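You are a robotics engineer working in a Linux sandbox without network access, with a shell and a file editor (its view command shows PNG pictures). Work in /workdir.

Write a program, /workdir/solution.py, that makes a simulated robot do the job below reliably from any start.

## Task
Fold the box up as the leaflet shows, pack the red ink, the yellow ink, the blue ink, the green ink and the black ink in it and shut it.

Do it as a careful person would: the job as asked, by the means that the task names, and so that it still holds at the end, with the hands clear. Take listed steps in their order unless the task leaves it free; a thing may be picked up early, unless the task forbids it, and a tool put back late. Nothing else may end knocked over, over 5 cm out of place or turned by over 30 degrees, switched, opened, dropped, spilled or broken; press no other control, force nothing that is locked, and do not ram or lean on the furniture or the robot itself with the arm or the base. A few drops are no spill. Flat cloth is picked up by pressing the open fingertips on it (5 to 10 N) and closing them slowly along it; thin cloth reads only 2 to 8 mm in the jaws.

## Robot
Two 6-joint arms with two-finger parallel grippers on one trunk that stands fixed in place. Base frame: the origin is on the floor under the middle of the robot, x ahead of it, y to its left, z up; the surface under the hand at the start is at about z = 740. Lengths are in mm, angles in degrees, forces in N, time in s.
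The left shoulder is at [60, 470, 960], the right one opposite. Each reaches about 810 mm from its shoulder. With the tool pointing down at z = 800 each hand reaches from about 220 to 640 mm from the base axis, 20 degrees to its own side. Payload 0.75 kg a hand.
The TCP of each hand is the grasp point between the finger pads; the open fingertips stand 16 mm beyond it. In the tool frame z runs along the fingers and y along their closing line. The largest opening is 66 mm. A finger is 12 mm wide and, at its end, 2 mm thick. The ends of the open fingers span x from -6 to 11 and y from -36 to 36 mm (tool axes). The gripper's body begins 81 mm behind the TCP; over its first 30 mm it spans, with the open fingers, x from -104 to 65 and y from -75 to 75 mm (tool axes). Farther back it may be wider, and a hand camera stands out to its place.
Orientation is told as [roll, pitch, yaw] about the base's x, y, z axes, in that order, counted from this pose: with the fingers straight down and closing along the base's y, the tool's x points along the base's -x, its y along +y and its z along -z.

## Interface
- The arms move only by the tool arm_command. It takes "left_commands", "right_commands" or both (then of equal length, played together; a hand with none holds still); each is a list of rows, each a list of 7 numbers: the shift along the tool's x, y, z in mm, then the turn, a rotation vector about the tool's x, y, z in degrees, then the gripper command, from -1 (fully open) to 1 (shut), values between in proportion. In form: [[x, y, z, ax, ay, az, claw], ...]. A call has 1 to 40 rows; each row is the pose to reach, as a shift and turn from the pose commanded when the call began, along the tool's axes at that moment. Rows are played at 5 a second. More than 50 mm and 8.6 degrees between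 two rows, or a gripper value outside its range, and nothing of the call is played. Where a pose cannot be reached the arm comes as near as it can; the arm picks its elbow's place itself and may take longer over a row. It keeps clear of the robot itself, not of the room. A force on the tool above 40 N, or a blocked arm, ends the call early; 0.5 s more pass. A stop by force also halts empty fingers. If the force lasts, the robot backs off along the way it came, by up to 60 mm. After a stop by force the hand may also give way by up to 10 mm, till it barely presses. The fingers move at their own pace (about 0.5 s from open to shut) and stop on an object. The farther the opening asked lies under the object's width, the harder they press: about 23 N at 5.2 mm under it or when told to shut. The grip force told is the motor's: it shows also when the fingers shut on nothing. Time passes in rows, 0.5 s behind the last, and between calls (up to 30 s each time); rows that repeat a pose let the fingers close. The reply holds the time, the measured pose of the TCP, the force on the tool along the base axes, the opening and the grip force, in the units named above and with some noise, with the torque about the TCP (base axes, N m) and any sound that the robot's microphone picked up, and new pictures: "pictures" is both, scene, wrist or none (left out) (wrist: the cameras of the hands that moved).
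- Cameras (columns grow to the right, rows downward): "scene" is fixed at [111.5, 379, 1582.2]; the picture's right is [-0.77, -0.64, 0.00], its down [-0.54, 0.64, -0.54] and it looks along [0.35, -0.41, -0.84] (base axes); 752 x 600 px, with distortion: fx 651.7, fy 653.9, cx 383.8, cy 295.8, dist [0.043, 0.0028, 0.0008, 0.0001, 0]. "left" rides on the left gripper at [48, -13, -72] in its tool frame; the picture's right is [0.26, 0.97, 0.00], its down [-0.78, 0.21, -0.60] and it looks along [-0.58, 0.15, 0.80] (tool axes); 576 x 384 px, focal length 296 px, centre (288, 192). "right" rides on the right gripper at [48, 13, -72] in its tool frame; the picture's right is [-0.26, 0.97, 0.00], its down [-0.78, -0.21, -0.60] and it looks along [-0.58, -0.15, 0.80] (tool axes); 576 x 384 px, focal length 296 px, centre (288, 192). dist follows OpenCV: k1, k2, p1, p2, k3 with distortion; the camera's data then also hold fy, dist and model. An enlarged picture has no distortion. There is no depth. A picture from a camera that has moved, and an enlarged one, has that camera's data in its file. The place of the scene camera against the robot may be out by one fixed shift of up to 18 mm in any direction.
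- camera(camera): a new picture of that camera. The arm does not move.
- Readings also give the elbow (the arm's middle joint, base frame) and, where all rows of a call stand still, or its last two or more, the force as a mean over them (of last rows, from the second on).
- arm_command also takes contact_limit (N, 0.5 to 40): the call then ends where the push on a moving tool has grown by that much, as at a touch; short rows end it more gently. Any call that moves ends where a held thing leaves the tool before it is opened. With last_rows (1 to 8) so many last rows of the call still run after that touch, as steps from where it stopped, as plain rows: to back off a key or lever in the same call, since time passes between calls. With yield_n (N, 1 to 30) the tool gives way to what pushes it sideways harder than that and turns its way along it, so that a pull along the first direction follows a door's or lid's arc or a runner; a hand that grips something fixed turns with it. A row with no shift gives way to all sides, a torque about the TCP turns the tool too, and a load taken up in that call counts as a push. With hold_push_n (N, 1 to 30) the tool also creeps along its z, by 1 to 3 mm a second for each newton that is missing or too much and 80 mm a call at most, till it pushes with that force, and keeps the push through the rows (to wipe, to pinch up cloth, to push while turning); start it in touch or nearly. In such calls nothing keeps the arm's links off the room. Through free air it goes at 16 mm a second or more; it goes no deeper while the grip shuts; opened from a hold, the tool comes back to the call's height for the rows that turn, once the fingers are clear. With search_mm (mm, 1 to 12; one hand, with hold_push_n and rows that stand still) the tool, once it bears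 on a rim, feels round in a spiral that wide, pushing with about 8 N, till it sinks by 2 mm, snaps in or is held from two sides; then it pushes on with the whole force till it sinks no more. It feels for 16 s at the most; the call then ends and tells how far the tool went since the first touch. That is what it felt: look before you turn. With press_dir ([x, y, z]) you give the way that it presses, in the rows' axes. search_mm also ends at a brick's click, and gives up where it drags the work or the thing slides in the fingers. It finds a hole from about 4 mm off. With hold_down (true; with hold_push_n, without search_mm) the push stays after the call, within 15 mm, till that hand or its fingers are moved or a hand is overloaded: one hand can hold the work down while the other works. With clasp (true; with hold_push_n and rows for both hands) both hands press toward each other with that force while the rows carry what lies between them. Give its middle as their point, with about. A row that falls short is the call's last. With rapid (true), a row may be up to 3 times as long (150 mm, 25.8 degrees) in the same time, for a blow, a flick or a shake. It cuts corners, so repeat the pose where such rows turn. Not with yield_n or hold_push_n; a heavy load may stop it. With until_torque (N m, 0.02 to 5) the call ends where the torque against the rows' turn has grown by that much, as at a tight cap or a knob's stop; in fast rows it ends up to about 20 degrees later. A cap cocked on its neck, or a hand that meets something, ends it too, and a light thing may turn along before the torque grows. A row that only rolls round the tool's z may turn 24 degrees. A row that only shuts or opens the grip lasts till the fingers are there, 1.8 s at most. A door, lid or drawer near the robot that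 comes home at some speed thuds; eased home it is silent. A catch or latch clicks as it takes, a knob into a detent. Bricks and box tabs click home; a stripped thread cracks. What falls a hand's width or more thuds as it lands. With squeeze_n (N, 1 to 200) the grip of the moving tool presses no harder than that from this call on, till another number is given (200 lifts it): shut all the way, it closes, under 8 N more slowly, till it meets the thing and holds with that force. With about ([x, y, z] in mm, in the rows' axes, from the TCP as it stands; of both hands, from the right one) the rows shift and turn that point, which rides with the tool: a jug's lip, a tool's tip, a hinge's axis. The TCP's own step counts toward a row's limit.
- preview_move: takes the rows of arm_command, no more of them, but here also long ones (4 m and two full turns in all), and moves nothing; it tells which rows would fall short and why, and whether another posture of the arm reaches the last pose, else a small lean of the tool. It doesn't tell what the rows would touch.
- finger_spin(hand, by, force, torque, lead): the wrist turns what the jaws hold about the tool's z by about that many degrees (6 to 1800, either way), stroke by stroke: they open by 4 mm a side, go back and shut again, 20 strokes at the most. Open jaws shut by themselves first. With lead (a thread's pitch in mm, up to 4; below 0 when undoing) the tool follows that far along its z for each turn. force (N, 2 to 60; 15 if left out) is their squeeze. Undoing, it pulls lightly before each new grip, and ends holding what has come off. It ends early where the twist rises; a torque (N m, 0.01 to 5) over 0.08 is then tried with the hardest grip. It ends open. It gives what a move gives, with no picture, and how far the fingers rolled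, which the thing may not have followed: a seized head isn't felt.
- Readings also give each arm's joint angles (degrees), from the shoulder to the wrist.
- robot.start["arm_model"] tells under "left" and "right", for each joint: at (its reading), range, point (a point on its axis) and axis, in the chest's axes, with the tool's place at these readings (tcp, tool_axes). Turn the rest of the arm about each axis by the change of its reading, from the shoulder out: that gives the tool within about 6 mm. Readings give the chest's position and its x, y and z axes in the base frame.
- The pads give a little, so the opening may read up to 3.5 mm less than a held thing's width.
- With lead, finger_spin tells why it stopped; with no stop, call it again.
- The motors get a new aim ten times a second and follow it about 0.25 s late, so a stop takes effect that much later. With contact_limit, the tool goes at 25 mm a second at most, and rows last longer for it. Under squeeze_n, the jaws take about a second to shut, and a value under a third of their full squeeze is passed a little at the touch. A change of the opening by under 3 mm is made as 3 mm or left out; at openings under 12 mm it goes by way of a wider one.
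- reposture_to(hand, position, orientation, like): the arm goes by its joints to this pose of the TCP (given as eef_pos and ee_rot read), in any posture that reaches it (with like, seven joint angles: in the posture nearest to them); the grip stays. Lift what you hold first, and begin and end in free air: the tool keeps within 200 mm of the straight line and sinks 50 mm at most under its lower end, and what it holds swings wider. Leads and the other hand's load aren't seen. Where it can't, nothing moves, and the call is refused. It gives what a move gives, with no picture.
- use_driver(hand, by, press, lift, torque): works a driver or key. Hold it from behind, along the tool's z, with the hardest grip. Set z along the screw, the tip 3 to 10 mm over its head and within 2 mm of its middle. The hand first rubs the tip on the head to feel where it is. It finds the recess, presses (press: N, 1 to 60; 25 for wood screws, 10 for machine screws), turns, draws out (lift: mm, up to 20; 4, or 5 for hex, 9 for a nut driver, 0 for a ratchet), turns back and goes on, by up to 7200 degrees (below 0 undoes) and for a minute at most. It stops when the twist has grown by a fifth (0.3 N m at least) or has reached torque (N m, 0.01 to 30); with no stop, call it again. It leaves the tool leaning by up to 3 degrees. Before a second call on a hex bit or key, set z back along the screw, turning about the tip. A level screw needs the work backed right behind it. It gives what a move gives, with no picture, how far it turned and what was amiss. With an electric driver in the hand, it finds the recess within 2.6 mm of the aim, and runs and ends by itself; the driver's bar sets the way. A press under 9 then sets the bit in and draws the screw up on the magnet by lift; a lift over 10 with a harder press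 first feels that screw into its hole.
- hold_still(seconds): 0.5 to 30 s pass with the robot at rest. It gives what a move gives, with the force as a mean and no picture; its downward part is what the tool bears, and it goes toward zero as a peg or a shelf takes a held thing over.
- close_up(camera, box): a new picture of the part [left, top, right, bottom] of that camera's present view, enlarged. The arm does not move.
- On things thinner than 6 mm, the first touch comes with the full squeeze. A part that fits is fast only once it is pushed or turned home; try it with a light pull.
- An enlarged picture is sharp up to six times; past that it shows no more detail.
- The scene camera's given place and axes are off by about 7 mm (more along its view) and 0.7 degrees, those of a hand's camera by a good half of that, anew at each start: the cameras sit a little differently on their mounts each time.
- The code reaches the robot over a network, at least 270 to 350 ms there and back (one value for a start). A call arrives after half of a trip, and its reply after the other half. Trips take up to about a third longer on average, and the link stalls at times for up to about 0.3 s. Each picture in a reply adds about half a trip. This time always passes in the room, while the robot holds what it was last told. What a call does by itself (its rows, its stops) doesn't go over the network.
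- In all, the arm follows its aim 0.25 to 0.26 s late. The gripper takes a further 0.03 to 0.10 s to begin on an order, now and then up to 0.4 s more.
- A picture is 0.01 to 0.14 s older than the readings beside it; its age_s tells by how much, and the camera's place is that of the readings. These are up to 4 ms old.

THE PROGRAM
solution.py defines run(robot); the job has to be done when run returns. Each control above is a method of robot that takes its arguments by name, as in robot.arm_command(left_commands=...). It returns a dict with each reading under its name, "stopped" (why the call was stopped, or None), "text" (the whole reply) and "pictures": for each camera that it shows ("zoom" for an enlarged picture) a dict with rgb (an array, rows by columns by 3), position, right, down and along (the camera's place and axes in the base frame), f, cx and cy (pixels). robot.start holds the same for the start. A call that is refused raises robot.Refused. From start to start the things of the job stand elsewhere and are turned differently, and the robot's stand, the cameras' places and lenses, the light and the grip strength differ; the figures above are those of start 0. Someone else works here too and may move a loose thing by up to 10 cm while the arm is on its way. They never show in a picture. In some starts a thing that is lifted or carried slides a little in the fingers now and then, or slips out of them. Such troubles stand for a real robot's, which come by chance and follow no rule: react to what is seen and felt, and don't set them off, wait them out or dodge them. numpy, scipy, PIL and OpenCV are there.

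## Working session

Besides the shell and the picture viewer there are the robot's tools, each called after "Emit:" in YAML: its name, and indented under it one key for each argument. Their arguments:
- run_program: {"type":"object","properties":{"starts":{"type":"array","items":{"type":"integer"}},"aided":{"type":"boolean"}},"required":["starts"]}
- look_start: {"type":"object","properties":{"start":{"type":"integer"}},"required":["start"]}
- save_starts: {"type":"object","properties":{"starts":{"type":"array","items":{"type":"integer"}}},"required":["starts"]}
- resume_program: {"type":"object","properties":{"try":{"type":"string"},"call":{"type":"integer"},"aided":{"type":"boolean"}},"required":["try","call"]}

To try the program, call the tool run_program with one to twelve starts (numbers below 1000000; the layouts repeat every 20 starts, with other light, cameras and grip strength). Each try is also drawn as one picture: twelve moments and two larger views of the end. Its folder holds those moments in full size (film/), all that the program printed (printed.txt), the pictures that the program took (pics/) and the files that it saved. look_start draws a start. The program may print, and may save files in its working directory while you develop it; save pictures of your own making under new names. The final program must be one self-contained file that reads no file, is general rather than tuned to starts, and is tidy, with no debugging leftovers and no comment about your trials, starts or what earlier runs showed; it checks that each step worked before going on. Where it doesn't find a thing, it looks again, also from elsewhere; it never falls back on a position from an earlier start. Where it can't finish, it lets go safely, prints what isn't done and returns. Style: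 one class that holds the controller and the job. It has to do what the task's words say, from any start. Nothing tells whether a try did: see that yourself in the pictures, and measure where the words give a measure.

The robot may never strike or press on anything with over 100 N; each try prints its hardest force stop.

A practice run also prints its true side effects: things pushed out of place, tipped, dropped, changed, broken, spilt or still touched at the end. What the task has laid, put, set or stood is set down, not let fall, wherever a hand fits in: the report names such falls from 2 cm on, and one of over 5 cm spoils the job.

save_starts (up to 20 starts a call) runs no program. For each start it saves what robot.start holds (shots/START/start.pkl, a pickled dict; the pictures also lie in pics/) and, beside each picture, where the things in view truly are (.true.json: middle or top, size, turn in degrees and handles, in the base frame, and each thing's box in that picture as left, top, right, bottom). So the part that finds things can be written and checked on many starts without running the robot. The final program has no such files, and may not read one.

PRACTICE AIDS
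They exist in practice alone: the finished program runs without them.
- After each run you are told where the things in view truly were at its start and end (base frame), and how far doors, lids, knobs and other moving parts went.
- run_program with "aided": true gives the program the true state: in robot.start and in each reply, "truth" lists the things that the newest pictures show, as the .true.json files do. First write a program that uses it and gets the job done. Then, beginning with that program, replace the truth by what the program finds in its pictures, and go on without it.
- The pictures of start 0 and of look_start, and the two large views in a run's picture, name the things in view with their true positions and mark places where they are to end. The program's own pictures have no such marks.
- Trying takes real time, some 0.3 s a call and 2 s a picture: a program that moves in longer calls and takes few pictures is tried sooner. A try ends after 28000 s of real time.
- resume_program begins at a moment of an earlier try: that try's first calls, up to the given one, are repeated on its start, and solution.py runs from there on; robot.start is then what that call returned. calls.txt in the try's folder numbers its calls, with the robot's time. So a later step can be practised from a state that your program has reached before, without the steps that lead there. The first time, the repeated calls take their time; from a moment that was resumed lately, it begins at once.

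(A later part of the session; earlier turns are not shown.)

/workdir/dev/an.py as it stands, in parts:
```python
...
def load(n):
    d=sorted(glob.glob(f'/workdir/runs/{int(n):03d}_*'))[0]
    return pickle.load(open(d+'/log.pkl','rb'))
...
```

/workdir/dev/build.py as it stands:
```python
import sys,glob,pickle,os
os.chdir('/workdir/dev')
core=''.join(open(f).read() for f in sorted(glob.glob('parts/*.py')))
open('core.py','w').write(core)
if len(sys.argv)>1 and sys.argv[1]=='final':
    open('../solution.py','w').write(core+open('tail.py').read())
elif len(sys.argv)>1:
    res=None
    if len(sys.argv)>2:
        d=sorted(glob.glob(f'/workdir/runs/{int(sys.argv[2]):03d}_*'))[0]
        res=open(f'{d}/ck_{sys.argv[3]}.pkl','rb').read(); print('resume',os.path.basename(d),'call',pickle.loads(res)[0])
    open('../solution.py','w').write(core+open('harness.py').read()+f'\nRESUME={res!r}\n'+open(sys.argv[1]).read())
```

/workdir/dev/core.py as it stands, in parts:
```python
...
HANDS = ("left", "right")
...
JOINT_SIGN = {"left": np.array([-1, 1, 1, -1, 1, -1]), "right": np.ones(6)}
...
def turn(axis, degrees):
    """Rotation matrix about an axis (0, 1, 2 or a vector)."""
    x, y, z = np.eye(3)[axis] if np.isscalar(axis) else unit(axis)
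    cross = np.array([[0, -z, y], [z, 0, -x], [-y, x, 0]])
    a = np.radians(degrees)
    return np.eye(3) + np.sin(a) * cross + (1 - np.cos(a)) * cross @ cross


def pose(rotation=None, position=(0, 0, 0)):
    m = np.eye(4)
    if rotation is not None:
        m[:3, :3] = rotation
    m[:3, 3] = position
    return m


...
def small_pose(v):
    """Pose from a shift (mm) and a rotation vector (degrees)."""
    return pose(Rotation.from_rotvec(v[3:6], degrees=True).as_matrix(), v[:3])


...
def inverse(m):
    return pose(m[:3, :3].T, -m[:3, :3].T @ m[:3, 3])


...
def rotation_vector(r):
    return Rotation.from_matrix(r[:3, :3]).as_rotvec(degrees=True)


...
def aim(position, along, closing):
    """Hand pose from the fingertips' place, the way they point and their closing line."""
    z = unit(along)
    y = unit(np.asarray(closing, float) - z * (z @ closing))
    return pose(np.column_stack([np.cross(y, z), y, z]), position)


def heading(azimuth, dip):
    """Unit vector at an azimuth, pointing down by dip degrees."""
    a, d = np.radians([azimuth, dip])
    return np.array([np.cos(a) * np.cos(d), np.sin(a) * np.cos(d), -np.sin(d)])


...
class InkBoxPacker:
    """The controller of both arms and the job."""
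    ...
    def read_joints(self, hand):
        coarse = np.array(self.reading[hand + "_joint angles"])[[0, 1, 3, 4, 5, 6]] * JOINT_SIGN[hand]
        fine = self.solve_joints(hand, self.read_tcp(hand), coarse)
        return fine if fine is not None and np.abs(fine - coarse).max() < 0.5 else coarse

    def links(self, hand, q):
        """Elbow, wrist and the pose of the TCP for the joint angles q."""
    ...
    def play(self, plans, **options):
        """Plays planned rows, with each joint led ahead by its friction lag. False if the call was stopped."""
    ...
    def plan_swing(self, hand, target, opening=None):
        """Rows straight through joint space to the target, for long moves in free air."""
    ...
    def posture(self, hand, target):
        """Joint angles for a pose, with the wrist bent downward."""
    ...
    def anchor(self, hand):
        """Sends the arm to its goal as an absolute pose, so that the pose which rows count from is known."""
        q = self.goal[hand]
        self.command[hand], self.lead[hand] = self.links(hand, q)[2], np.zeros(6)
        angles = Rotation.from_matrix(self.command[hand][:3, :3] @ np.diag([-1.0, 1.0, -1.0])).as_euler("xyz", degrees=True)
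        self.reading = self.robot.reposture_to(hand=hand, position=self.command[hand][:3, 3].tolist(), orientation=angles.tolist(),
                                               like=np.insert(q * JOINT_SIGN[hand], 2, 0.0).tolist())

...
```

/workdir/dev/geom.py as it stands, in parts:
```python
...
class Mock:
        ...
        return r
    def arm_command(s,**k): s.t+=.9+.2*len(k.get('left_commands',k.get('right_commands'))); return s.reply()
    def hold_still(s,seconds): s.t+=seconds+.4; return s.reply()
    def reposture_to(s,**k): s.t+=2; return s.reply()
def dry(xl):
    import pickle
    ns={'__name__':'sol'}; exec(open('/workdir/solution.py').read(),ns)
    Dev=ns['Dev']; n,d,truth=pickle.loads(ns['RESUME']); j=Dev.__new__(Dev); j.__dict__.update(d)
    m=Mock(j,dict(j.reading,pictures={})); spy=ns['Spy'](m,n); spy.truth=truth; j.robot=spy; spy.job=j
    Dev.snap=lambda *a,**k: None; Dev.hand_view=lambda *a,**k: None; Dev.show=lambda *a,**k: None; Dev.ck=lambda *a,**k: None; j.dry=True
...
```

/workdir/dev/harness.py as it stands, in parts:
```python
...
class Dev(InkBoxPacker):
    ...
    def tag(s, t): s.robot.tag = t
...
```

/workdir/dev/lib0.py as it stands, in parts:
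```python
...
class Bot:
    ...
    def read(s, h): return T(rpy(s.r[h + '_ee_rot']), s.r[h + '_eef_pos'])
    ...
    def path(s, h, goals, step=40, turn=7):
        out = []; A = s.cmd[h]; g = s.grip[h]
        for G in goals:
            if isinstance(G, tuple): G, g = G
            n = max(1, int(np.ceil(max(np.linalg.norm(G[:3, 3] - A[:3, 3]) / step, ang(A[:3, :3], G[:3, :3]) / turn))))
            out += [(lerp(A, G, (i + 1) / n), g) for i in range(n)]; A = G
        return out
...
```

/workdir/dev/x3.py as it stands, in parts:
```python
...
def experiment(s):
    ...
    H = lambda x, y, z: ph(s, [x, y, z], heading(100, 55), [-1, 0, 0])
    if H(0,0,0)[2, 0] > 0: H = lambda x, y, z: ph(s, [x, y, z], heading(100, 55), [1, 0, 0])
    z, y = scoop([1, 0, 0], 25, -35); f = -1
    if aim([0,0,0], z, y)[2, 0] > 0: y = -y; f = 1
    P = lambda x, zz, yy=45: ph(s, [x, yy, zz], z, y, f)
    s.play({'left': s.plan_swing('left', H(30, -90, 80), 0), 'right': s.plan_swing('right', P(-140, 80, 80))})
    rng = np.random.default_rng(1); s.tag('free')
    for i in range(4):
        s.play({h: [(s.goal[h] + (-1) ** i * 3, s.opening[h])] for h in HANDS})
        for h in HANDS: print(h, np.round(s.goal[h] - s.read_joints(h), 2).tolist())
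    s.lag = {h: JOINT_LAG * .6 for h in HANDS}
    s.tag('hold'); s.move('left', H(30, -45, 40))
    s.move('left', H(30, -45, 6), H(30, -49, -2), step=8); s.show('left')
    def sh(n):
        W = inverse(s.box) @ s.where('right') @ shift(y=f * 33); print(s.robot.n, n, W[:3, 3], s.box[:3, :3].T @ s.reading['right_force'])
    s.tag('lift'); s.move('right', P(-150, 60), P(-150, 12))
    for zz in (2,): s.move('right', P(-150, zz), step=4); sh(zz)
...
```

View /workdir/start0/pics/000_scene.png

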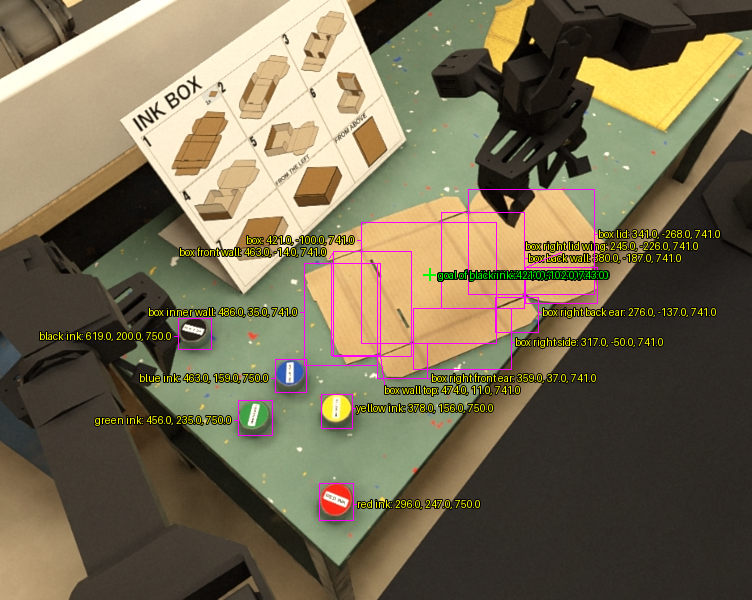

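```bash
cd /workdir/dev; python3 - <<'E'
s=open('geom.py').read()
s=s.replace("""    def arm_command(s,**k): s.t+=""","""    def arm_command(s,**k):
        for key in ('left_commands','right_commands'):
            if key in k:
                R=[np.eye(4)]+[small_pose(np.array(r[:6])) for r in k[key]]
                for a,b in zip(R,R[1:]):
                    w=inverse(a)@b
                    if np.linalg.norm(w[:3,3])>50 or np.linalg.norm(rotation_vector(w))>8.6: print('ROW LIMIT',key,np.linalg.norm(w[:3,3]),np.linalg.norm(rotation_vector(w)))
        s.t+=""")
open('geom.py','w').write(s)
s=open('x3.py').read()
s=s.replace("[(s.goal[h] + (-1) ** i * 3, s.opening[h])]","[(s.goal[h] + (-1) ** i * k, s.opening[h]) for k in (1, 2, 3)]")
open('x3.py','w').write(s)
E
python3 build.py x3.py 5 cal; python3 geom.py
```

```text
resume 005_start11 call 39
 lq5=20
free lq5=20
hold lplat=42 llow=28 lq5=16
lift rleaf=9 rlow=37
time 50
```

Emit:
resume_program:
  try: "005_start11"
  call: 39
  aided: true

```text
start 11: the program ran to its end; ended at 169 s after 48 calls; force stops 0; side effects: inkbox is still touched; picture: runs/009_start11/film.png
truly, at the start (base frame, mm): box middle [357.0, -140.0, 741.0], turned -172.0 degrees; red ink middle [418.0, 112.0, 750.0], turned 122.0 degrees; box inside top [357.0, -141.0, 743.0], turned -172.0 degrees; yellow ink middle [327.0, 200.0, 750.0], turned 66.0 degrees; blue ink middle [513.0, 68.0, 750.0], turned 91.0 degrees; green ink middle [403.0, 196.0, 750.0], turned -58.0 degrees; box front wall middle [343.0, -45.0, 741.0], turned to -0.0 degrees (shut 90.0, open 0.0); box wall top middle [339.0, -18.0, 741.0], turned to -0.0 degrees (shut 90.0, open 0.0); box inner wall middle [335.0, 9.0, 741.0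], turned to 0.0 degrees (shut 90.0, open 0.0); box right front ear middle [229.0, -59.0, 741.0], turned to -0.0 degrees (shut 90.0, open 0.0); box right side middle [242.0, -156.0, 741.0], turned to 0.0 degrees (shut 90.0, open 0.0); box left front ear middle [457.0, -27.0, 741.0], turned to -0.0 degrees (shut 90.0, open 0.0); box left side middle [471.0, -123.0, 741.0], turned to 0.0 degrees (shut 90.0, open 0.0); box back wall middle [370.0, -234.0, 741.0], turned to -0.0 degrees (shut 90.0, open 0.0); box right back ear middle [256.0, -250.0, 741.0], turned to 0.0 degrees (shut 90.0, open 0.0); box left back ear middle [484.0, -218.0, 741.0], turned to 0.0 degrees (shut 90.0, open 0.0)
truly, at the end (base frame, mm): box middle [330.0, -159.0, 741.0], turned 170.0 degrees; red ink middle [418.0, 112.0, 750.0], turned 122.0 degrees; yellow ink middle [327.0, 200.0, 750.0], turned 66.0 degrees; blue ink middle [513.0, 68.0, 750.0], turned 91.0 degrees; green ink middle [403.0, 196.0, 750.0], turned -58.0 degrees; black ink middle [572.0, 154.0, 750.0], turned 37.0 degrees; box front wall middle [347.0, -64.0, 742.0], turned to 0.0 degrees (shut 90.0, open 0.0); box wall top middle [352.0, -37.0, 742.0], turned to -0.0 degrees (shut 90.0, open 0.0); box right front ear middle [234.0, -42.0, 742.0], turned to 0.0 degrees (shut 90.0, open 0.0); box right side middle [217.0, -138.0, 742.0], turned to 0.0 degrees (shut 90.0, open 0.0); box inner wall middle [357.0, -11.0, 742.0], turned to -0.0 degrees (shut 90.0, open 0.0); box left side middle [442.0, -179.0, 752.0], turned to 25.3 degrees (shut 90.0, open 0.0); box left front ear middle [459.0, -83.0, 752.0], turned to 0.1 degrees (shut 90.0, open 0.0); box left back ear middle [425.0, -272.0, 752.0], turned to 0.1 degrees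 (shut 90.0, open 0.0); box back wall middle [314.0, -253.0, 742.0], turned to 0.0 degrees (shut 90.0, open 0.0); box right back ear middle [200.0, -232.0, 742.0], turned to 0.0 degrees (shut 90.0, open 0.0)
truly, parts that move: box front wall turns from 90 (shut) to 0 (open) degrees: -0 at the start, -0 to -0 on the way, 0 at the end; box wall top turns from 90 (shut) to 0 (open) degrees: -0 at the start, -0 to -0 on the way, -0 at the end; box inner wall turns from 90 (shut) to 0 (open) degrees: 0 at the start, 0 to 0 on the way, -0 at the end; box right front ear turns from 90 (shut) to 0 (open) degrees: -0 at the start, -0 to -0 on the way, 0 at the end; box right side turns from 90 (shut) to 0 (open) degrees: 0 at the start, 0 to 0 on the way, 0 at the end; box left front ear turns from 90 (shut) to 0 (open) degrees: -0 at the start, -0 to 0.1 on the way, 0.1 at the end; box left side turns from 90 (shut) to 0 (open) degrees: 0 at the start, 0 to 49.2 on the way, 25.3 at the end; box back wall turns from 90 (shut) to 0 (open) degrees: -0 at the start, -0 to -0 on the way, 0 at the end
left [0.23, -0.32, 0.06, 0.44, 0.28, -0.16]
right [0.13, -0.26, 0.13, 0.52, 0.41, 0.26]
left [-0.17, -2.68, -0.8, -0.29, -0.46, -0.11]
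right [-0.15, -2.63, -0.98, 0.16, 0.09, -0.44]
left [0.01, -0.27, -0.07, 0.91, 0.24, -0.79]
right [0.16, -0.14, -0.05, 0.68, 0.46, 0.31]
left [-0.07, -2.77, -0.84, -0.38, -0.17, 0.06]
right [-0.2, -2.77, -0.73, 0.19, -0.12, -0.27]
48 hold  l at [ 31.1 -44.1   6.2] err [1.1 4.9 8.2] F [ 1.2 -0.9 19.2] op 0.0
50 2 [-146.5   46.7    4.9] [23.5  9.8 19.9]
51 -138 [-144.5   46.8    5.9] [-17.3  -0.6   7.7]
52 -130 [-141.    47.4    6.2] [-25.   -2.5   3.6]
53 -124 [-137.4   50.9    6.1] [-27.3  -0.7   2.6]

56 40 [-125.8   62.1   12.6] [-26.8   4.9  -6. ]
ls=8
59 under [-133.4   49.3    5.9] [-19.9  -0.5   5. ]

62 60 [-115.1   60.    19.7] [-22.7   2.8  -5.3]
  held ls=17
  free ls=3
68 90 [-101.5   57.    31.4] [-20.3   1.4  -0.6]
  held ls=36
  free ls=16
74 110 [-92.1  52.8  35.3] [-19.7   0.6   4. ]
  held ls=49
  free ls=24
80 130 [-88.6  51.7  38.3] [-21.6   0.3   8.5]
  held ls=49
  free ls=31
87 released | ls=25 | ([330.0, -159.0, 741.0], 170.0, 0)
CK end 87 t 167.9
```

```bash
cd /workdir/dev; cat > x4.py <<'E'
def experiment(s):
    s.lag = {h: np.zeros(6) for h in HANDS}
    for h in HANDS: s.anchor(h)
    s.box = np.eye(4)
    poses = [([330, 430, 1000], 0, 90, 0), ([450, 200, 900], -40, 50, 60), ([300, 250, 900], -60, 75, -90), ([500, 160, 930], -30, 85, 0), ([430, 140, 900], -90, 45, 120), ([260, 420, 930], -20, 80, 100)]
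    for p, az, dip, roll in poses:
        T = {}
        for h, sg in (('left', 1), ('right', -1)):
            T[h] = aim(np.array(p) * [1, sg, 1], heading(sg * az, dip), heading(sg * az + 90, 0)) @ pose(turn(2, sg * roll))
        s.tag('swing'); s.play({h: s.plan_swing(h, T[h]) for h in HANDS})
        for i in range(2):
            s.tag('step%d' % i)
            s.play({h: [(s.goal[h] - (-1) ** i * k, s.opening[h]) for k in (1, 2, 3, 4)] for h in HANDS})
            s.tag('wait%d' % i)
            s.reading = s.robot.hold_still(seconds=0.5)
            if p[0] == 450:
                for k in range(2): s.tag('long%d' % i); s.reading = s.robot.hold_still(seconds=3)
E
python3 build.py x4.py; python3 - <<'E'
import sys; sys.path.insert(0,'/workdir/dev')
from core import *
import pickle
st=pickle.load(open('/workdir/shots/11/start.pkl','rb'))
class R: start=st
j=InkBoxPacker(R)
poses = [([330, 430, 1000], 0, 90, 0), ([450, 200, 900], -40, 50, 60), ([300, 250, 900], -60, 75, -90), ([500, 160, 930], -30, 85, 0), ([430, 140, 900], -90, 45, 120), ([260, 420, 930], -20, 80, 100)]
for p, az, dip, roll in poses:
    for h, sg in (('left', 1), ('right', -1)):
        print(np.round(j.posture(h, aim(np.array(p) * [1, sg, 1], heading(sg * az, dip), heading(sg * az + 90, 0)) @ pose(turn(2, sg * roll)))))
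E
```

```text
[ -8. -15. 115.   0.  81.  -8.]
[  8. -15. 115.   0.  81.   8.]
[-33.   8. 120. -20.  13.  85.]
[ 33.   8. 120.  20.  13. -85.]
[-39.  -8. 129.  -8.  45. -64.]
[ 39.  -8. 129.   8.  45.  64.]
[-35.  35.  59.   0.  80.  -5.]
[35. 35. 59. -0. 80.  5.]
[ -26.   20.  104.  -57.   49. -139.]
[ 26.  20. 104.  57.  49. 139.]
[-13. -33. 143.  -1.  60. 107.]
[  13.  -33.  143.    1.   60. -107.]
```

Emit:
run_program:
  starts: [10,11,3,7]
  aided: true

```text
start 10: the program ran to its end; ended at 91 s after 37 calls; force stops 0; side effects: none; picture: runs/010_start10/film.png
truly, at the start (base frame, mm): box middle [437.0, -61.0, 741.0], turned 175.0 degrees; red ink middle [583.0, 153.0, 750.0], turned -115.0 degrees; box inside top [437.0, -63.0, 743.0], turned 175.0 degrees; yellow ink middle [396.0, 236.0, 750.0], turned -108.0 degrees; blue ink middle [318.0, 212.0, 750.0], turned 33.0 degrees; green ink middle [345.0, 116.0, 750.0], turned 12.0 degrees; black ink middle [516.0, 154.0, 750.0], turned 85.0 degrees; box right side middle [322.0, -51.0, 741.0], turned to 0.0 degrees (shut 90.0, open 0.0); box right back ear middle [313.0, -145.0, 741.0], turned to 0.0 degrees (shut 90.0, open 0.0); box right front ear middle [331.0, 46.0, 741.0], turned to -0.0 degrees (shut 90.0, open 0.0); box back wall middle [428.0, -157.0, 741.0], turned to -0.0 degrees (shut 90.0, open 0.0); box front wall middle [446.0, 34.0, 741.0], turned to -0.0 degrees (shut 90.0, open 0.0); box right lid wing middle [315.0, -240.0, 741.0], turned to 0.0 degrees (shut 90.0, open 0.0); box wall top middle [448.0, 62.0, 741.0], turned to -0.0 degrees (shut 90.0, open 0.0); box inner wall middle [451.0, 88.0, 741.0], turned to 0.0 degrees (shut 90.0, open 0.0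); box lid middle [420.0, -247.0, 741.0], turned to -0.0 degrees (shut 90.0, open 0.0)
truly, at the end (base frame, mm): box middle [437.0, -61.0, 741.0], turned 175.0 degrees; red ink middle [583.0, 153.0, 750.0], turned -115.0 degrees; box inside top [437.0, -63.0, 743.0], turned 175.0 degrees; yellow ink middle [396.0, 236.0, 750.0], turned -108.0 degrees; blue ink middle [318.0, 212.0, 750.0], turned 33.0 degrees; green ink middle [345.0, 116.0, 750.0], turned 12.0 degrees; black ink middle [516.0, 154.0, 750.0], turned 85.0 degrees; box lid flap middle [412.0, -332.0, 741.0], turned to 0.0 degrees (shut 90.0, open 0.0); box right lid wing middle [315.0, -240.0, 741.0], turned to 0.0 degrees (shut 90.0, open 0.0); box lid middle [420.0, -247.0, 741.0], turned to -0.0 degrees (shut 90.0, open 0.0); box right back ear middle [313.0, -145.0, 741.0], turned to 0.0 degrees (shut 90.0, open 0.0); box left lid wing middle [524.0, -259.0, 741.0], turned to 0.0 degrees (shut 90.0, open 0.0); box back wall middle [428.0, -157.0, 741.0], turned to -0.0 degrees (shut 90.0, open 0.0); box right side middle [322.0, -51.0, 741.0], turned to 0.0 degrees (shut 90.0, open 0.0); box right front ear middle [331.0, 46.0, 741.0], turned to -0.0 degrees (shut 90.0, open 0.0); box left back ear middle [543.0, -166.0, 741.0], turned to 0.0 degrees (shut 90.0, open 0.0)
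truly, parts that move: box right side turns from 90 (shut) to 0 (open) degrees: 0 at the start, 0 to 0 on the way, 0 at the end; box right back ear turns from 90 (shut) to 0 (open) degrees: 0 at the start, 0 to 0 on the way, 0 at the end; box right front ear turns from 90 (shut) to 0 (open) degrees: -0 at the start, -0 to -0 on the way, -0 at the end; box back wall turns from 90 (shut) to 0 (open) degrees: -0 at the start, -0 to -0 on the way, -0 at the end; box front wall turns from 90 (shut) to 0 (open) degrees: -0 at the start, -0 to -0 on the way, -0 at the end; box right lid wing turns from 90 (shut) to 0 (open) degrees: 0 at the start, 0 to 0 on the way, 0 at the end; box wall top turns from 90 (shut) to 0 (open) degrees: -0 at the start, -0 to -0 on the way, -0 at the end; box inner wall turns from 90 (shut) to 0 (open) degrees: 0 at the start, 0 to 0 on the way, 0 at the end
CK end 37 t 90.6

start 11: the program ran to its end; ended at 90 s after 37 calls; force stops 0; side effects: none; picture: runs/010_start11/film.png
truly, at the start (base frame, mm): box middle [357.0, -140.0, 741.0], turned -172.0 degrees; red ink middle [418.0, 112.0, 750.0], turned 122.0 degrees; box inside top [357.0, -141.0, 743.0], turned -172.0 degrees; yellow ink middle [327.0, 200.0, 750.0], turned 66.0 degrees; blue ink middle [513.0, 68.0, 750.0], turned 91.0 degrees; green ink middle [403.0, 196.0, 750.0], turned -58.0 degrees; box front wall middle [343.0, -45.0, 741.0], turned to -0.0 degrees (shut 90.0, open 0.0); box wall top middle [339.0, -18.0, 741.0], turned to -0.0 degrees (shut 90.0, open 0.0); box inner wall middle [335.0, 9.0, 741.0], turned to 0.0 degrees (shut 90.0, open 0.0); box right front ear middle [229.0, -59.0, 741.0], turned to -0.0 degrees (shut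 90.0, open 0.0); box right side middle [242.0, -156.0, 741.0], turned to 0.0 degrees (shut 90.0, open 0.0); box left front ear middle [457.0, -27.0, 741.0], turned to -0.0 degrees (shut 90.0, open 0.0); box left side middle [471.0, -123.0, 741.0], turned to 0.0 degrees (shut 90.0, open 0.0); box back wall middle [370.0, -234.0, 741.0], turned to -0.0 degrees (shut 90.0, open 0.0); box right back ear middle [256.0, -250.0, 741.0], turned to 0.0 degrees (shut 90.0, open 0.0); box left back ear middle [484.0, -218.0, 741.0], turned to 0.0 degrees (shut 90.0, open 0.0)
truly, at the end (base frame, mm): box middle [357.0, -140.0, 741.0], turned -172.0 degrees; red ink middle [418.0, 112.0, 750.0], turned 122.0 degrees; box inside top [357.0, -141.0, 743.0], turned -172.0 degrees; yellow ink middle [327.0, 200.0, 750.0], turned 66.0 degrees; blue ink middle [513.0, 68.0, 750.0], turned 91.0 degrees; green ink middle [403.0, 196.0, 750.0], turned -58.0 degrees; black ink middle [572.0, 154.0, 750.0], turned 37.0 degrees; box right lid wing middle [279.0, -342.0, 741.0], turned to 0.0 degrees (shut 90.0, open 0.0); box lid flap middle [395.0, -409.0, 741.0], turned to 0.0 degrees (shut 90.0, open 0.0); box lid middle [383.0, -324.0, 741.0], turned to 0.0 degrees (shut 90.0, open 0.0); box right back ear middle [256.0, -250.0, 741.0], turned to 0.0 degrees (shut 90.0, open 0.0); box back wall middle [370.0, -234.0, 741.0], turned to -0.0 degrees (shut 90.0, open 0.0); box left lid wing middle [487.0, -312.0, 741.0], turned to 0.0 degrees (shut 90.0, open 0.0); box right side middle [242.0, -156.0, 741.0], turned to 0.0 degrees (shut 90.0, open 0.0); box left back ear middle [484.0, -218.0, 741.0], turned to 0.0 degrees (shut 90.0, open 0.0); box right front ear middle [229.0,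 -59.0, 741.0], turned to -0.0 degrees (shut 90.0, open 0.0)
truly, parts that move: box front wall turns from 90 (shut) to 0 (open) degrees: -0 at the start, -0 to -0 on the way, -0 at the end; box wall top turns from 90 (shut) to 0 (open) degrees: -0 at the start, -0 to -0 on the way, -0 at the end; box inner wall turns from 90 (shut) to 0 (open) degrees: 0 at the start, 0 to 0 on the way, 0 at the end; box right front ear turns from 90 (shut) to 0 (open) degrees: -0 at the start, -0 to -0 on the way, -0 at the end; box right side turns from 90 (shut) to 0 (open) degrees: 0 at the start, 0 to 0 on the way, 0 at the end; box left front ear turns from 90 (shut) to 0 (open) degrees: -0 at the start, -0 to -0 on the way, -0 at the end; box left side turns from 90 (shut) to 0 (open) degrees: 0 at the start, 0 to 0 on the way, 0 at the end; box back wall turns from 90 (shut) to 0 (open) degrees: -0 at the start, -0 to -0 on the way, -0 at the end
CK end 37 t 89.4

start 3: the program ran to its end; ended at 90 s after 37 calls; force stops 0; side effects: none; picture: runs/010_start3/film.png
truly, at the start (base frame, mm): box middle [431.0, -184.0, 741.0], turned -163.0 degrees; red ink middle [371.0, 74.0, 750.0], turned 139.0 degrees; box inside top [432.0, -186.0, 743.0], turned -163.0 degrees; yellow ink middle [386.0, 175.0, 750.0], turned -137.0 degrees; blue ink middle [466.0, 150.0, 750.0], turned -139.0 degrees; green ink middle [492.0, 45.0, 750.0], turned -49.0 degrees; black ink middle [607.0, 144.0, 750.0], turned 89.0 degrees; box right side middle [321.0, -218.0, 741.0], turned to 0.0 degrees (shut 90.0, open 0.0); box right front ear middle [292.0, -124.0, 741.0], turned to -0.0 degrees (shut 90.0, open 0.0); box front wall middle [403.0, -92.0,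 741.0], turned to -0.0 degrees (shut 90.0, open 0.0); box wall top middle [395.0, -66.0, 741.0], turned to -0.0 degrees (shut 90.0, open 0.0); box right back ear middle [349.0, -309.0, 741.0], turned to 0.0 degrees (shut 90.0, open 0.0); box inner wall middle [387.0, -40.0, 741.0], turned to 0.0 degrees (shut 90.0, open 0.0); box back wall middle [459.0, -276.0, 741.0], turned to -0.0 degrees (shut 90.0, open 0.0); box left side middle [542.0, -150.0, 741.0], turned to 0.0 degrees (shut 90.0, open 0.0); box left front ear middle [513.0, -57.0, 741.0], turned to -0.0 degrees (shut 90.0, open 0.0)
truly, at the end (base frame, mm): box middle [431.0, -184.0, 741.0], turned -163.0 degrees; red ink middle [371.0, 74.0, 750.0], turned 139.0 degrees; box inside top [432.0, -186.0, 743.0], turned -163.0 degrees; yellow ink middle [386.0, 175.0, 750.0], turned -137.0 degrees; blue ink middle [466.0, 150.0, 750.0], turned -139.0 degrees; green ink middle [492.0, 45.0, 750.0], turned -49.0 degrees; black ink middle [607.0, 144.0, 750.0], turned 89.0 degrees; box right lid wing middle [386.0, -396.0, 741.0], turned to 0.0 degrees (shut 90.0, open 0.0); box right back ear middle [349.0, -309.0, 741.0], turned to 0.0 degrees (shut 90.0, open 0.0); box right side middle [321.0, -218.0, 741.0], turned to 0.0 degrees (shut 90.0, open 0.0); box lid middle [486.0, -362.0, 741.0], turned to -0.0 degrees (shut 90.0, open 0.0); box back wall middle [459.0, -276.0, 741.0], turned to -0.0 degrees (shut 90.0, open 0.0); box lid flap middle [511.0, -444.0, 741.0], turned to 0.0 degrees (shut 90.0, open 0.0); box right front ear middle [292.0, -124.0, 741.0], turned to -0.0 degrees (shut 90.0, open 0.0); box left lid wing middle [587.0, -334.0, 741.0], turned to 0.0 degrees (shut 90.0, open 0.0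); box front wall middle [403.0, -92.0, 741.0], turned to -0.0 degrees (shut 90.0, open 0.0)
truly, parts that move: box right side turns from 90 (shut) to 0 (open) degrees: 0 at the start, 0 to 0 on the way, 0 at the end; box right front ear turns from 90 (shut) to 0 (open) degrees: -0 at the start, -0 to -0 on the way, -0 at the end; box front wall turns from 90 (shut) to 0 (open) degrees: -0 at the start, -0 to -0 on the way, -0 at the end; box wall top turns from 90 (shut) to 0 (open) degrees: -0 at the start, -0 to -0 on the way, -0 at the end; box right back ear turns from 90 (shut) to 0 (open) degrees: 0 at the start, 0 to 0 on the way, 0 at the end; box inner wall turns from 90 (shut) to 0 (open) degrees: 0 at the start, 0 to 0 on the way, 0 at the end; box back wall turns from 90 (shut) to 0 (open) degrees: -0 at the start, -0 to -0 on the way, -0 at the end; box left side turns from 90 (shut) to 0 (open) degrees: 0 at the start, 0 to 0 on the way, 0 at the end
CK end 37 t 89.7

start 7: the program ran to its end; ended at 89 s after 37 calls; force stops 0; side effects: none; picture: runs/010_start7/film.png
truly, at the start (base frame, mm): box middle [391.0, -185.0, 741.0], turned -165.0 degrees; red ink middle [510.0, 48.0, 750.0], turned -94.0 degrees; box inside top [392.0, -186.0, 743.0], turned -165.0 degrees; yellow ink middle [519.0, 167.0, 750.0], turned 17.0 degrees; blue ink middle [447.0, 61.0, 750.0], turned 88.0 degrees; green ink middle [654.0, 96.0, 750.0], turned -165.0 degrees; black ink middle [309.0, 82.0, 750.0], turned 43.0 degrees; box front wall middle [366.0, -92.0, 741.0], turned to -0.0 degrees (shut 90.0, open 0.0); box right front ear middle [254.0, -121.0, 741.0], turned to -0.0 degrees (shut 90.0, open 0.0); box wall top middle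 [358.0, -66.0, 741.0], turned to -0.0 degrees (shut 90.0, open 0.0); box right side middle [280.0, -215.0, 741.0], turned to 0.0 degrees (shut 90.0, open 0.0); box inner wall middle [351.0, -40.0, 741.0], turned to 0.0 degrees (shut 90.0, open 0.0); box back wall middle [417.0, -277.0, 741.0], turned to -0.0 degrees (shut 90.0, open 0.0); box right back ear middle [305.0, -307.0, 741.0], turned to 0.0 degrees (shut 90.0, open 0.0); box left front ear middle [477.0, -60.0, 741.0], turned to -0.0 degrees (shut 90.0, open 0.0); box left side middle [503.0, -154.0, 741.0], turned to 0.0 degrees (shut 90.0, open 0.0)
truly, at the end (base frame, mm): box middle [391.0, -185.0, 741.0], turned -165.0 degrees; red ink middle [510.0, 48.0, 750.0], turned -94.0 degrees; box inside top [392.0, -186.0, 743.0], turned -165.0 degrees; yellow ink middle [519.0, 167.0, 750.0], turned 17.0 degrees; blue ink middle [447.0, 61.0, 750.0], turned 88.0 degrees; green ink middle [654.0, 96.0, 750.0], turned -165.0 degrees; black ink middle [309.0, 82.0, 750.0], turned 43.0 degrees; box right lid wing middle [340.0, -395.0, 741.0], turned to 0.0 degrees (shut 90.0, open 0.0); box right back ear middle [305.0, -307.0, 741.0], turned to 0.0 degrees (shut 90.0, open 0.0); box lid middle [441.0, -364.0, 741.0], turned to -0.0 degrees (shut 90.0, open 0.0); box right side middle [280.0, -215.0, 741.0], turned to 0.0 degrees (shut 90.0, open 0.0); box lid flap middle [464.0, -447.0, 741.0], turned to 0.0 degrees (shut 90.0, open 0.0); box back wall middle [417.0, -277.0, 741.0], turned to -0.0 degrees (shut 90.0, open 0.0); box left lid wing middle [543.0, -339.0, 741.0], turned to 0.0 degrees (shut 90.0, open 0.0); box right front ear middle [254.0, -121.0, 741.0], turned to -0.0 degrees (shut 90.0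, open 0.0); box left back ear middle [528.0, -246.0, 741.0], turned to 0.0 degrees (shut 90.0, open 0.0)
truly, parts that move: box front wall turns from 90 (shut) to 0 (open) degrees: -0 at the start, -0 to -0 on the way, -0 at the end; box right front ear turns from 90 (shut) to 0 (open) degrees: -0 at the start, -0 to -0 on the way, -0 at the end; box wall top turns from 90 (shut) to 0 (open) degrees: -0 at the start, -0 to -0 on the way, -0 at the end; box right side turns from 90 (shut) to 0 (open) degrees: 0 at the start, 0 to 0 on the way, 0 at the end; box inner wall turns from 90 (shut) to 0 (open) degrees: 0 at the start, 0 to 0 on the way, 0 at the end; box back wall turns from 90 (shut) to 0 (open) degrees: -0 at the start, -0 to -0 on the way, -0 at the end; box right back ear turns from 90 (shut) to 0 (open) degrees: 0 at the start, 0 to 0 on the way, 0 at the end; box left front ear turns from 90 (shut) to 0 (open) degrees: -0 at the start, -0 to -0 on the way, -0 at the end
CK end 37 t 89.0
```

```bash
ls /workdir/runs
```

```text
002_start0
003_start2
004_start10
005_start11
006_start11
007_start11
008_start11
009_start11
010_start10
010_start11
010_start3
010_start7
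```

```bash
cd /workdir/dev; cat > sag.py <<'E'
import pickle,glob
from core import *
np.set_printoptions(precision=2,suppress=True,linewidth=200)
for d in sorted(glob.glob('/workdir/runs/010_*')):
    L=pickle.load(open(d+'/log.pkl','rb'))
    class R: start=dict(L[0])
    j=InkBoxPacker(R); print(d)
    for h in HANDS:
        E={}
        rows=[]
        for e in L[1:]:
            j.reading=e; q=j.read_joints(h); err=e['goal'][h]-q
            if e['tag']=='wait0': a=err; qa=q
            if e['tag']=='wait1': rows.append(np.r_[(q+qa)[1:3]/2,(err+a)/2,(err-a)/2])
            if d.endswith('11') and h=='right' and e['n']>7 and e['n']<18: print('    ',e['tag'],err)
        if d.endswith('11') or d.endswith('3'): print(h); print(np.array(rows))
        else: print(h,np.array(rows).mean(0)[2:])
E
python3 sag.py
```

```text
/workdir/runs/010_start10
left [ 0.03 -0.98 -0.37 -0.28  0.01  0.22  0.18  0.97  0.19  0.2   0.34  0.05]
right [-0.03 -0.83 -0.37  0.13 -0.2  -0.12 -0.01  0.99  0.3   0.13  0.27 -0.02]
/workdir/runs/010_start11
left
[[-16.35 112.91  -0.01  -0.79  -0.28   0.15  -0.01   0.05   0.29   0.67   0.39   0.12   0.26   0.29]
 [  6.69 118.25   0.07  -0.94  -0.35  -0.18  -0.26   0.16   0.15   0.91   0.35   0.48   0.38  -0.45]
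 [ -9.23 127.83  -0.01  -0.65  -0.4   -0.02   0.01  -0.04   0.23   0.77   0.38   0.03   0.22   0.13]
 [ 34.78  58.04  -0.01  -1.29  -0.82  -0.03   0.26   0.05   0.12   1.23   0.18   0.21   0.47   0.13]
 [ 19.58 102.36   0.05  -1.24  -0.43  -0.38  -0.1    0.08   0.09   1.06   0.12   0.43   0.22  -0.27]
 [-34.76 141.15  -0.29  -0.41  -0.24   0.22  -0.17  -0.4   -0.03   0.55   0.37   0.23   0.26  -0.05]]
     swing [ 0.31 -0.07  0.01 -0.48 -0.4   0.63]
     step0 [-0.33 -2.13 -0.71  1.43 -0.62 -1.35]
     wait0 [-0.31 -2.05 -0.5   1.86 -0.24 -2.01]
     long0 [-0.28 -1.89 -0.46  1.75 -0.27 -1.86]
     long0 [-0.21 -1.85 -0.5   1.86 -0.14 -1.91]
     step1 [ 0.02  0.03 -0.04  1.49  0.25 -1.13]
     wait1 [-0.12 -0.11 -0.16  1.58  0.38 -1.51]
     long1 [-0.11 -0.15 -0.2   1.76  0.26 -1.71]
     long1 [-0.14 -0.2  -0.25  1.77  0.18 -1.72]
     swing [ 0.03 -1.62  0.17  0.24  0.03 -0.3 ]
right
[[-16.5  112.95  -0.01  -0.64  -0.33  -0.05  -0.07  -0.02   0.1    0.73   0.34   0.31   0.34   0.27]
 [  6.83 118.23  -0.22  -1.08  -0.33   1.72   0.07  -1.76   0.1    0.97   0.17  -0.14   0.31   0.25]
 [ -9.12 127.63   0.05  -0.75  -0.2    0.03  -0.15  -0.06   0.23   0.88   0.25   0.05   0.21   0.2 ]
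 [ 35.09  57.38  -0.01  -1.6   -0.16   0.17  -0.29  -0.07   0.12   1.05   0.58   0.19  -0.01   0.12]
 [ 19.68 102.04  -0.06  -1.34  -0.11   0.48  -0.09  -0.35   0.23   1.1    0.36   0.08   0.16   0.24]
 [-34.95 141.39  -0.09  -0.22  -0.48   0.08  -0.06  -0.2    0.26   0.42   0.41  -0.09   0.19   0.23]]
/workdir/runs/010_start3
left
[[-16.46 112.93   0.02  -0.66  -0.3    0.06  -0.06   0.09  -0.     0.7    0.44   0.19   0.23  -0.02]
 [  6.67 118.48  -0.11  -0.9   -0.59   0.6   -0.29  -0.71   0.37   1.03   0.42  -1.2    0.37   1.42]
 [ -9.17 127.71   0.11  -0.68  -0.29  -0.02  -0.24   0.13   0.26   0.73   0.45  -0.22   0.22   0.49]
 [ 35.09  57.51  -0.04  -1.58  -0.31  -0.04   0.04   0.01   0.09   1.05   0.46   0.26   0.17   0.  ]
 [ 19.44 102.46   0.1   -1.08  -0.55  -0.23   0.18  -0.09   0.19   1.1    0.25   0.31   0.41  -0.13]
 [-34.71 141.25  -0.04  -0.43  -0.34   0.06  -0.01  -0.18   0.14   0.38   0.37  -0.08   0.19   0.13]]
right
[[-16.39 112.84  -0.08  -0.73  -0.22   0.    -0.14  -0.15   0.04   0.79   0.2    0.16   0.48   0.18]
 [  6.98 118.01  -0.07  -1.2   -0.12   1.26  -0.15  -1.     0.17   0.97   0.3   -1.03   0.41   1.14]
 [ -9.15 127.9   -0.09  -0.7   -0.48   0.16   0.09   0.07   0.17   0.66   0.38   0.06   0.36   0.27]
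 [ 35.03  57.87  -0.1   -1.51  -0.67   0.09   0.09  -0.19   0.15   1.35  -0.09   0.19   0.51   0.09]
 [ 19.5  102.31  -0.08  -1.14  -0.4    0.21   0.11   0.12   0.1    0.99   0.45   0.1    0.3   -0.05]
 [-34.73 141.22   0.    -0.4   -0.3    0.12  -0.13   0.02   0.24   0.54   0.46  -0.02   0.24   0.36]]
/workdir/runs/010_start7
left [-0.02 -0.9  -0.36 -0.25 -0.04  0.16  0.18  0.81  0.33  0.17  0.16  0.19]
right [ 0.08 -0.91 -0.38  0.1  -0.07  0.01  0.17  0.82  0.37  0.06  0.22  0.18]
```

```bash
cd /workdir/dev; cat > sag2.py <<'E'
import pickle,glob
from core import *
np.set_printoptions(precision=2,suppress=True,linewidth=200)
d='/workdir/runs/010_start11'
L=pickle.load(open(d+'/log.pkl','rb'))
for e in L[8:18]: print(e['tag'],e['right_joint angles'],e['right_eef_pos'],e['right_ee_rot'],e['right_force'],e['right_torque'])
for d in sorted(glob.glob('/workdir/runs/010_*')):
    L=pickle.load(open(d+'/log.pkl','rb'))
    print(d)
    for h in HANDS:
        rows=[]
        for e in L[1:]:
            q=np.array(e[h+'_joint angles'])[[0,1,3,4,5,6]]*JOINT_SIGN[h]; err=e['goal'][h]-q
            if e['tag']=='wait0': a=err; qa=q
            if e['tag']=='wait1': rows.append(np.r_[(q+qa)[1:3]/2,(err+a)/2,(err-a)/2])
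        if d.endswith('11'): print(h); print(np.array(rows))
        else: print(h,np.array(rows).mean(0)[2:])
E
python3 sag2.py
```

```text
swing [32.5, 7.8, 0.0, 119.8, 20.4, 13.8, -85.6] [441.7, -206.4, 911.8] [-35.6, -18.7, 106.0] [1.1, 0.2, 4.4] [-0.14, 0.2, 0.08]
step0 [29.2, 5.9, 0.0, 116.6, 14.3, 10.0, -87.4] [484.4, -222.7, 957.3] [-46.3, -14.0, 109.6] [0.3, -0.1, -4.1] [-0.08, 0.25, 0.06]
wait0 [29.2, 5.8, 0.0, 116.4, 14.3, 9.6, -87.1] [486.1, -222.6, 960.3] [-46.9, -14.2, 109.5] [3.7, 2.7, -3.0] [-0.15, 0.22, 0.07]
long0 [29.2, 5.7, 0.0, 116.4, 14.3, 9.5, -87.1] [486.6, -222.5, 961.9] [-47.1, -14.2, 109.5] [4.3, 4.0, -3.4] [-0.12, 0.16, 0.07]
long0 [29.1, 5.6, 0.0, 116.4, 14.3, 9.5, -87.2] [487.1, -222.8, 962.9] [-47.3, -14.3, 109.5] [3.6, 2.6, -2.0] [-0.09, 0.15, 0.06]
step1 [32.9, 7.7, 0.0, 119.9, 18.4, 13.1, -83.8] [442.5, -205.7, 913.2] [-36.3, -18.3, 106.2] [1.2, -1.1, 3.0] [0.09, -0.19, -0.09]
wait1 [33.0, 7.9, 0.0, 120.0, 18.3, 13.1, -83.4] [441.6, -205.2, 911.6] [-36.1, -18.4, 106.0] [0.3, -1.1, 2.1] [0.03, -0.15, -0.07]
long1 [33.0, 7.9, 0.0, 120.1, 18.4, 13.1, -83.4] [440.7, -205.5, 910.7] [-35.9, -18.4, 106.0] [-0.3, -0.4, 2.5] [0.0, -0.11, -0.07]
long1 [33.0, 8.0, 0.0, 120.1, 18.4, 13.1, -83.4] [440.5, -205.7, 909.8] [-35.7, -18.3, 105.9] [-1.2, -1.1, 1.2] [0.02, -0.1, 0.0]
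swing [38.5, -6.2, 0.0, 129.2, 7.6, 44.7, 63.8] [300.2, -255.5, 907.2] [13.6, 0.4, -30.2] [7.2, 4.9, -2.4] [0.17, -0.18, -0.05]
/workdir/runs/010_start10
left [ 0.01 -0.98 -0.37 -0.35  0.01  0.24  0.18  0.94  0.21  0.18  0.32  0.05]
right [-0.03 -0.83 -0.35  0.1  -0.2  -0.09 -0.02  1.01  0.31  0.15  0.26 -0.03]
/workdir/runs/010_start11
left
[[-16.35 112.85  -0.06  -0.79  -0.22   0.15  -0.09  -0.01   0.3    0.65   0.35   0.15   0.3    0.35]
 [  6.7  118.25   0.06  -0.95  -0.35  -0.36  -0.29   0.36   0.15   0.9    0.35   0.3    0.35  -0.25]
 [ -9.25 127.8   -0.06  -0.63  -0.37   0.07  -0.09  -0.17   0.2    0.75   0.4   -0.     0.2    0.15]
 [ 34.85  57.95  -0.04  -1.36  -0.73  -0.03   0.16  -0.     0.1    1.25   0.15   0.2    0.45   0.1 ]
 [ 19.55 102.3    0.04  -1.21  -0.37  -0.37  -0.08   0.02   0.1    1.05   0.1    0.45   0.25  -0.3 ]
 [-34.75 141.1   -0.18  -0.42  -0.19   0.15  -0.13  -0.33   0.     0.55   0.4    0.25   0.25  -0.1 ]]
right
[[-16.45 112.85  -0.04  -0.69  -0.22   0.    -0.09   0.01   0.1    0.75   0.35   0.3    0.3    0.25]
 [  6.85 118.2   -0.21  -1.1   -0.3    1.86   0.01  -1.86   0.1    0.95   0.2    0.     0.25   0.15]
 [ -9.1  127.55   0.11  -0.78  -0.12  -0.12  -0.14   0.17   0.25   0.9    0.25   0.05   0.25   0.15]
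 [ 35.15  57.25   0.04  -1.66  -0.03   0.13  -0.39   0.05   0.1    1.05   0.55   0.2    0.     0.15]
 [ 19.7  102.05  -0.04  -1.36  -0.12   0.42  -0.03  -0.27   0.2    1.1    0.35   0.1    0.2    0.25]
 [-34.9  141.35  -0.07  -0.27  -0.44   0.1   -0.08  -0.12   0.25   0.4    0.35   0.     0.2    0.15]]
/workdir/runs/010_start3
left [ 0.   -0.9  -0.37  0.07 -0.1  -0.16  0.16  0.84  0.4  -0.13  0.28  0.31]
right [-0.05 -0.97 -0.32  0.29 -0.07 -0.12  0.14  0.89  0.27 -0.08  0.39  0.32]
/workdir/runs/010_start7
left [-0.03 -0.9  -0.37 -0.28 -0.05  0.13  0.17  0.83  0.28  0.2   0.18  0.14]
right [ 0.07 -0.89 -0.37  0.1  -0.11  0.04  0.15  0.82  0.37  0.04  0.22  0.22]
```

```bash
cd /workdir/dev; cat > sag3.py <<'E'
import pickle,glob
from core import *
np.set_printoptions(precision=3,suppress=True,linewidth=200)
def jac(j,h,q):
    r=np.eye(3); e,w,T=j.links(h,q); ax=[]
    for i,a in enumerate((2,1,1,2,1,2)):
        ax.append(r[:,a]); r=r@turn(a,q[i])
    o=[j.shoulder[h]]*2+[e]+[w]*3
    return np.array(ax),np.array(o),e,w,T
rows=[]
for d in sorted(glob.glob('/workdir/runs/010_*')):
    L=pickle.load(open(d+'/log.pkl','rb'))
    class R: start=dict(L[0])
    j=InkBoxPacker(R)
    for h in HANDS:
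        for e in L[1:]:
            if e['tag'] not in('wait0','wait1'): continue
            q=np.array(e[h+'_joint angles'])[[0,1,3,4,5,6]]*JOINT_SIGN[h]; err=e['goal'][h]-q
            ax,o,el,w,T=jac(j,h,q); s=j.shoulder[h]
            G=[]
            for p,n in (((s+el)/2,2),((el+w)/2,3),(w+70*T[:3,2],6)):
                g=np.einsum('ij,ij->i',ax,np.cross(p-o,[0,0,-9.81]))/1000; g[n:]=0; G.append(g)
            tau=np.einsum('ij,ij->i',ax,np.cross(T[:3,3]-o,e[h+'_force'])/1000+e[h+'_torque'])
            if abs(q[4])>25: rows.append((err,np.array(G),tau,1 if e['tag']=='wait1' else -1))
err=np.array([r[0] for r in rows]);G=np.array([r[1] for r in rows]);tau=np.array([r[2] for r in rows]);sg=np.array([r[3] for r in rows])
KP=np.array([43,265,227,78,37,10.4])
for i in range(6):
    A=np.c_[G[:,:,i],np.ones(len(sg)),sg,sg*np.abs(G[:,:,i].sum(1))]
    x=np.linalg.lstsq(A,err[:,i],rcond=1e-6)[0]; print(i,x,'rms',np.std(A@x-err[:,i]))
    A=np.c_[G[:,:,i],np.radians(err[:,i])]
    x=np.linalg.lstsq(A,tau[:,i],rcond=1e-6)[0]; print('    tau',x,'rms',np.std(A@x-tau[:,i]),np.std(tau[:,i]), 'tau by dir',tau[sg>0,i].mean(),tau[sg<0,i].mean())
E
python3 sag3.py
```

```text
0 [ 0.     0.     0.    -0.026  0.134  0.   ] rms 0.1476233003219212
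    tau [  0.      0.      0.    -36.532] rms 0.2716643463927885 0.30244442935910104 tau by dir -0.20800457432305133 0.14750247298383065
1 [ 1.142 -1.475  0.585 -0.42   0.49   0.075] rms 0.1586954322947123
    tau [  3.129  -3.299   1.254 -90.063] rms 0.42258284770726023 1.552823490056924 tau by dir -1.162470209983292 1.7517881666822344
2 [ 0.     2.    -1.535  1.372  0.522 -0.073] rms 0.2727933063728849
    tau [  0.     -6.901   3.086 -94.504] rms 0.8891132871861759 1.2319667842148334 tau by dir -1.0391532744946577 1.1276966851232004
3 [ 0.     0.    -0.835  0.052  0.097  0.286] rms 0.1925642905974366
    tau [  0.      0.     -0.147 -28.88 ] rms 0.23501708644807665 0.26913780064567483 tau by dir -0.17394672594153318 0.17755208857024435
4 [ 0.    -0.    -0.136 -0.063  0.306 -0.317] rms 0.23405332828766715
    tau [  0.     -0.     -0.587 -25.718] rms 0.34650429851220405 0.36941380154082704 tau by dir -0.29045510960641174 0.023945328231783865
5 [ 0.     0.     0.    -0.052  0.13   0.   ] rms 0.26238184297256134
    tau [ 0.     0.    -0.    -2.857] rms 0.044350059467635865 0.04681844784499445 tau by dir -0.037957077391919225 0.03865268034283009
```

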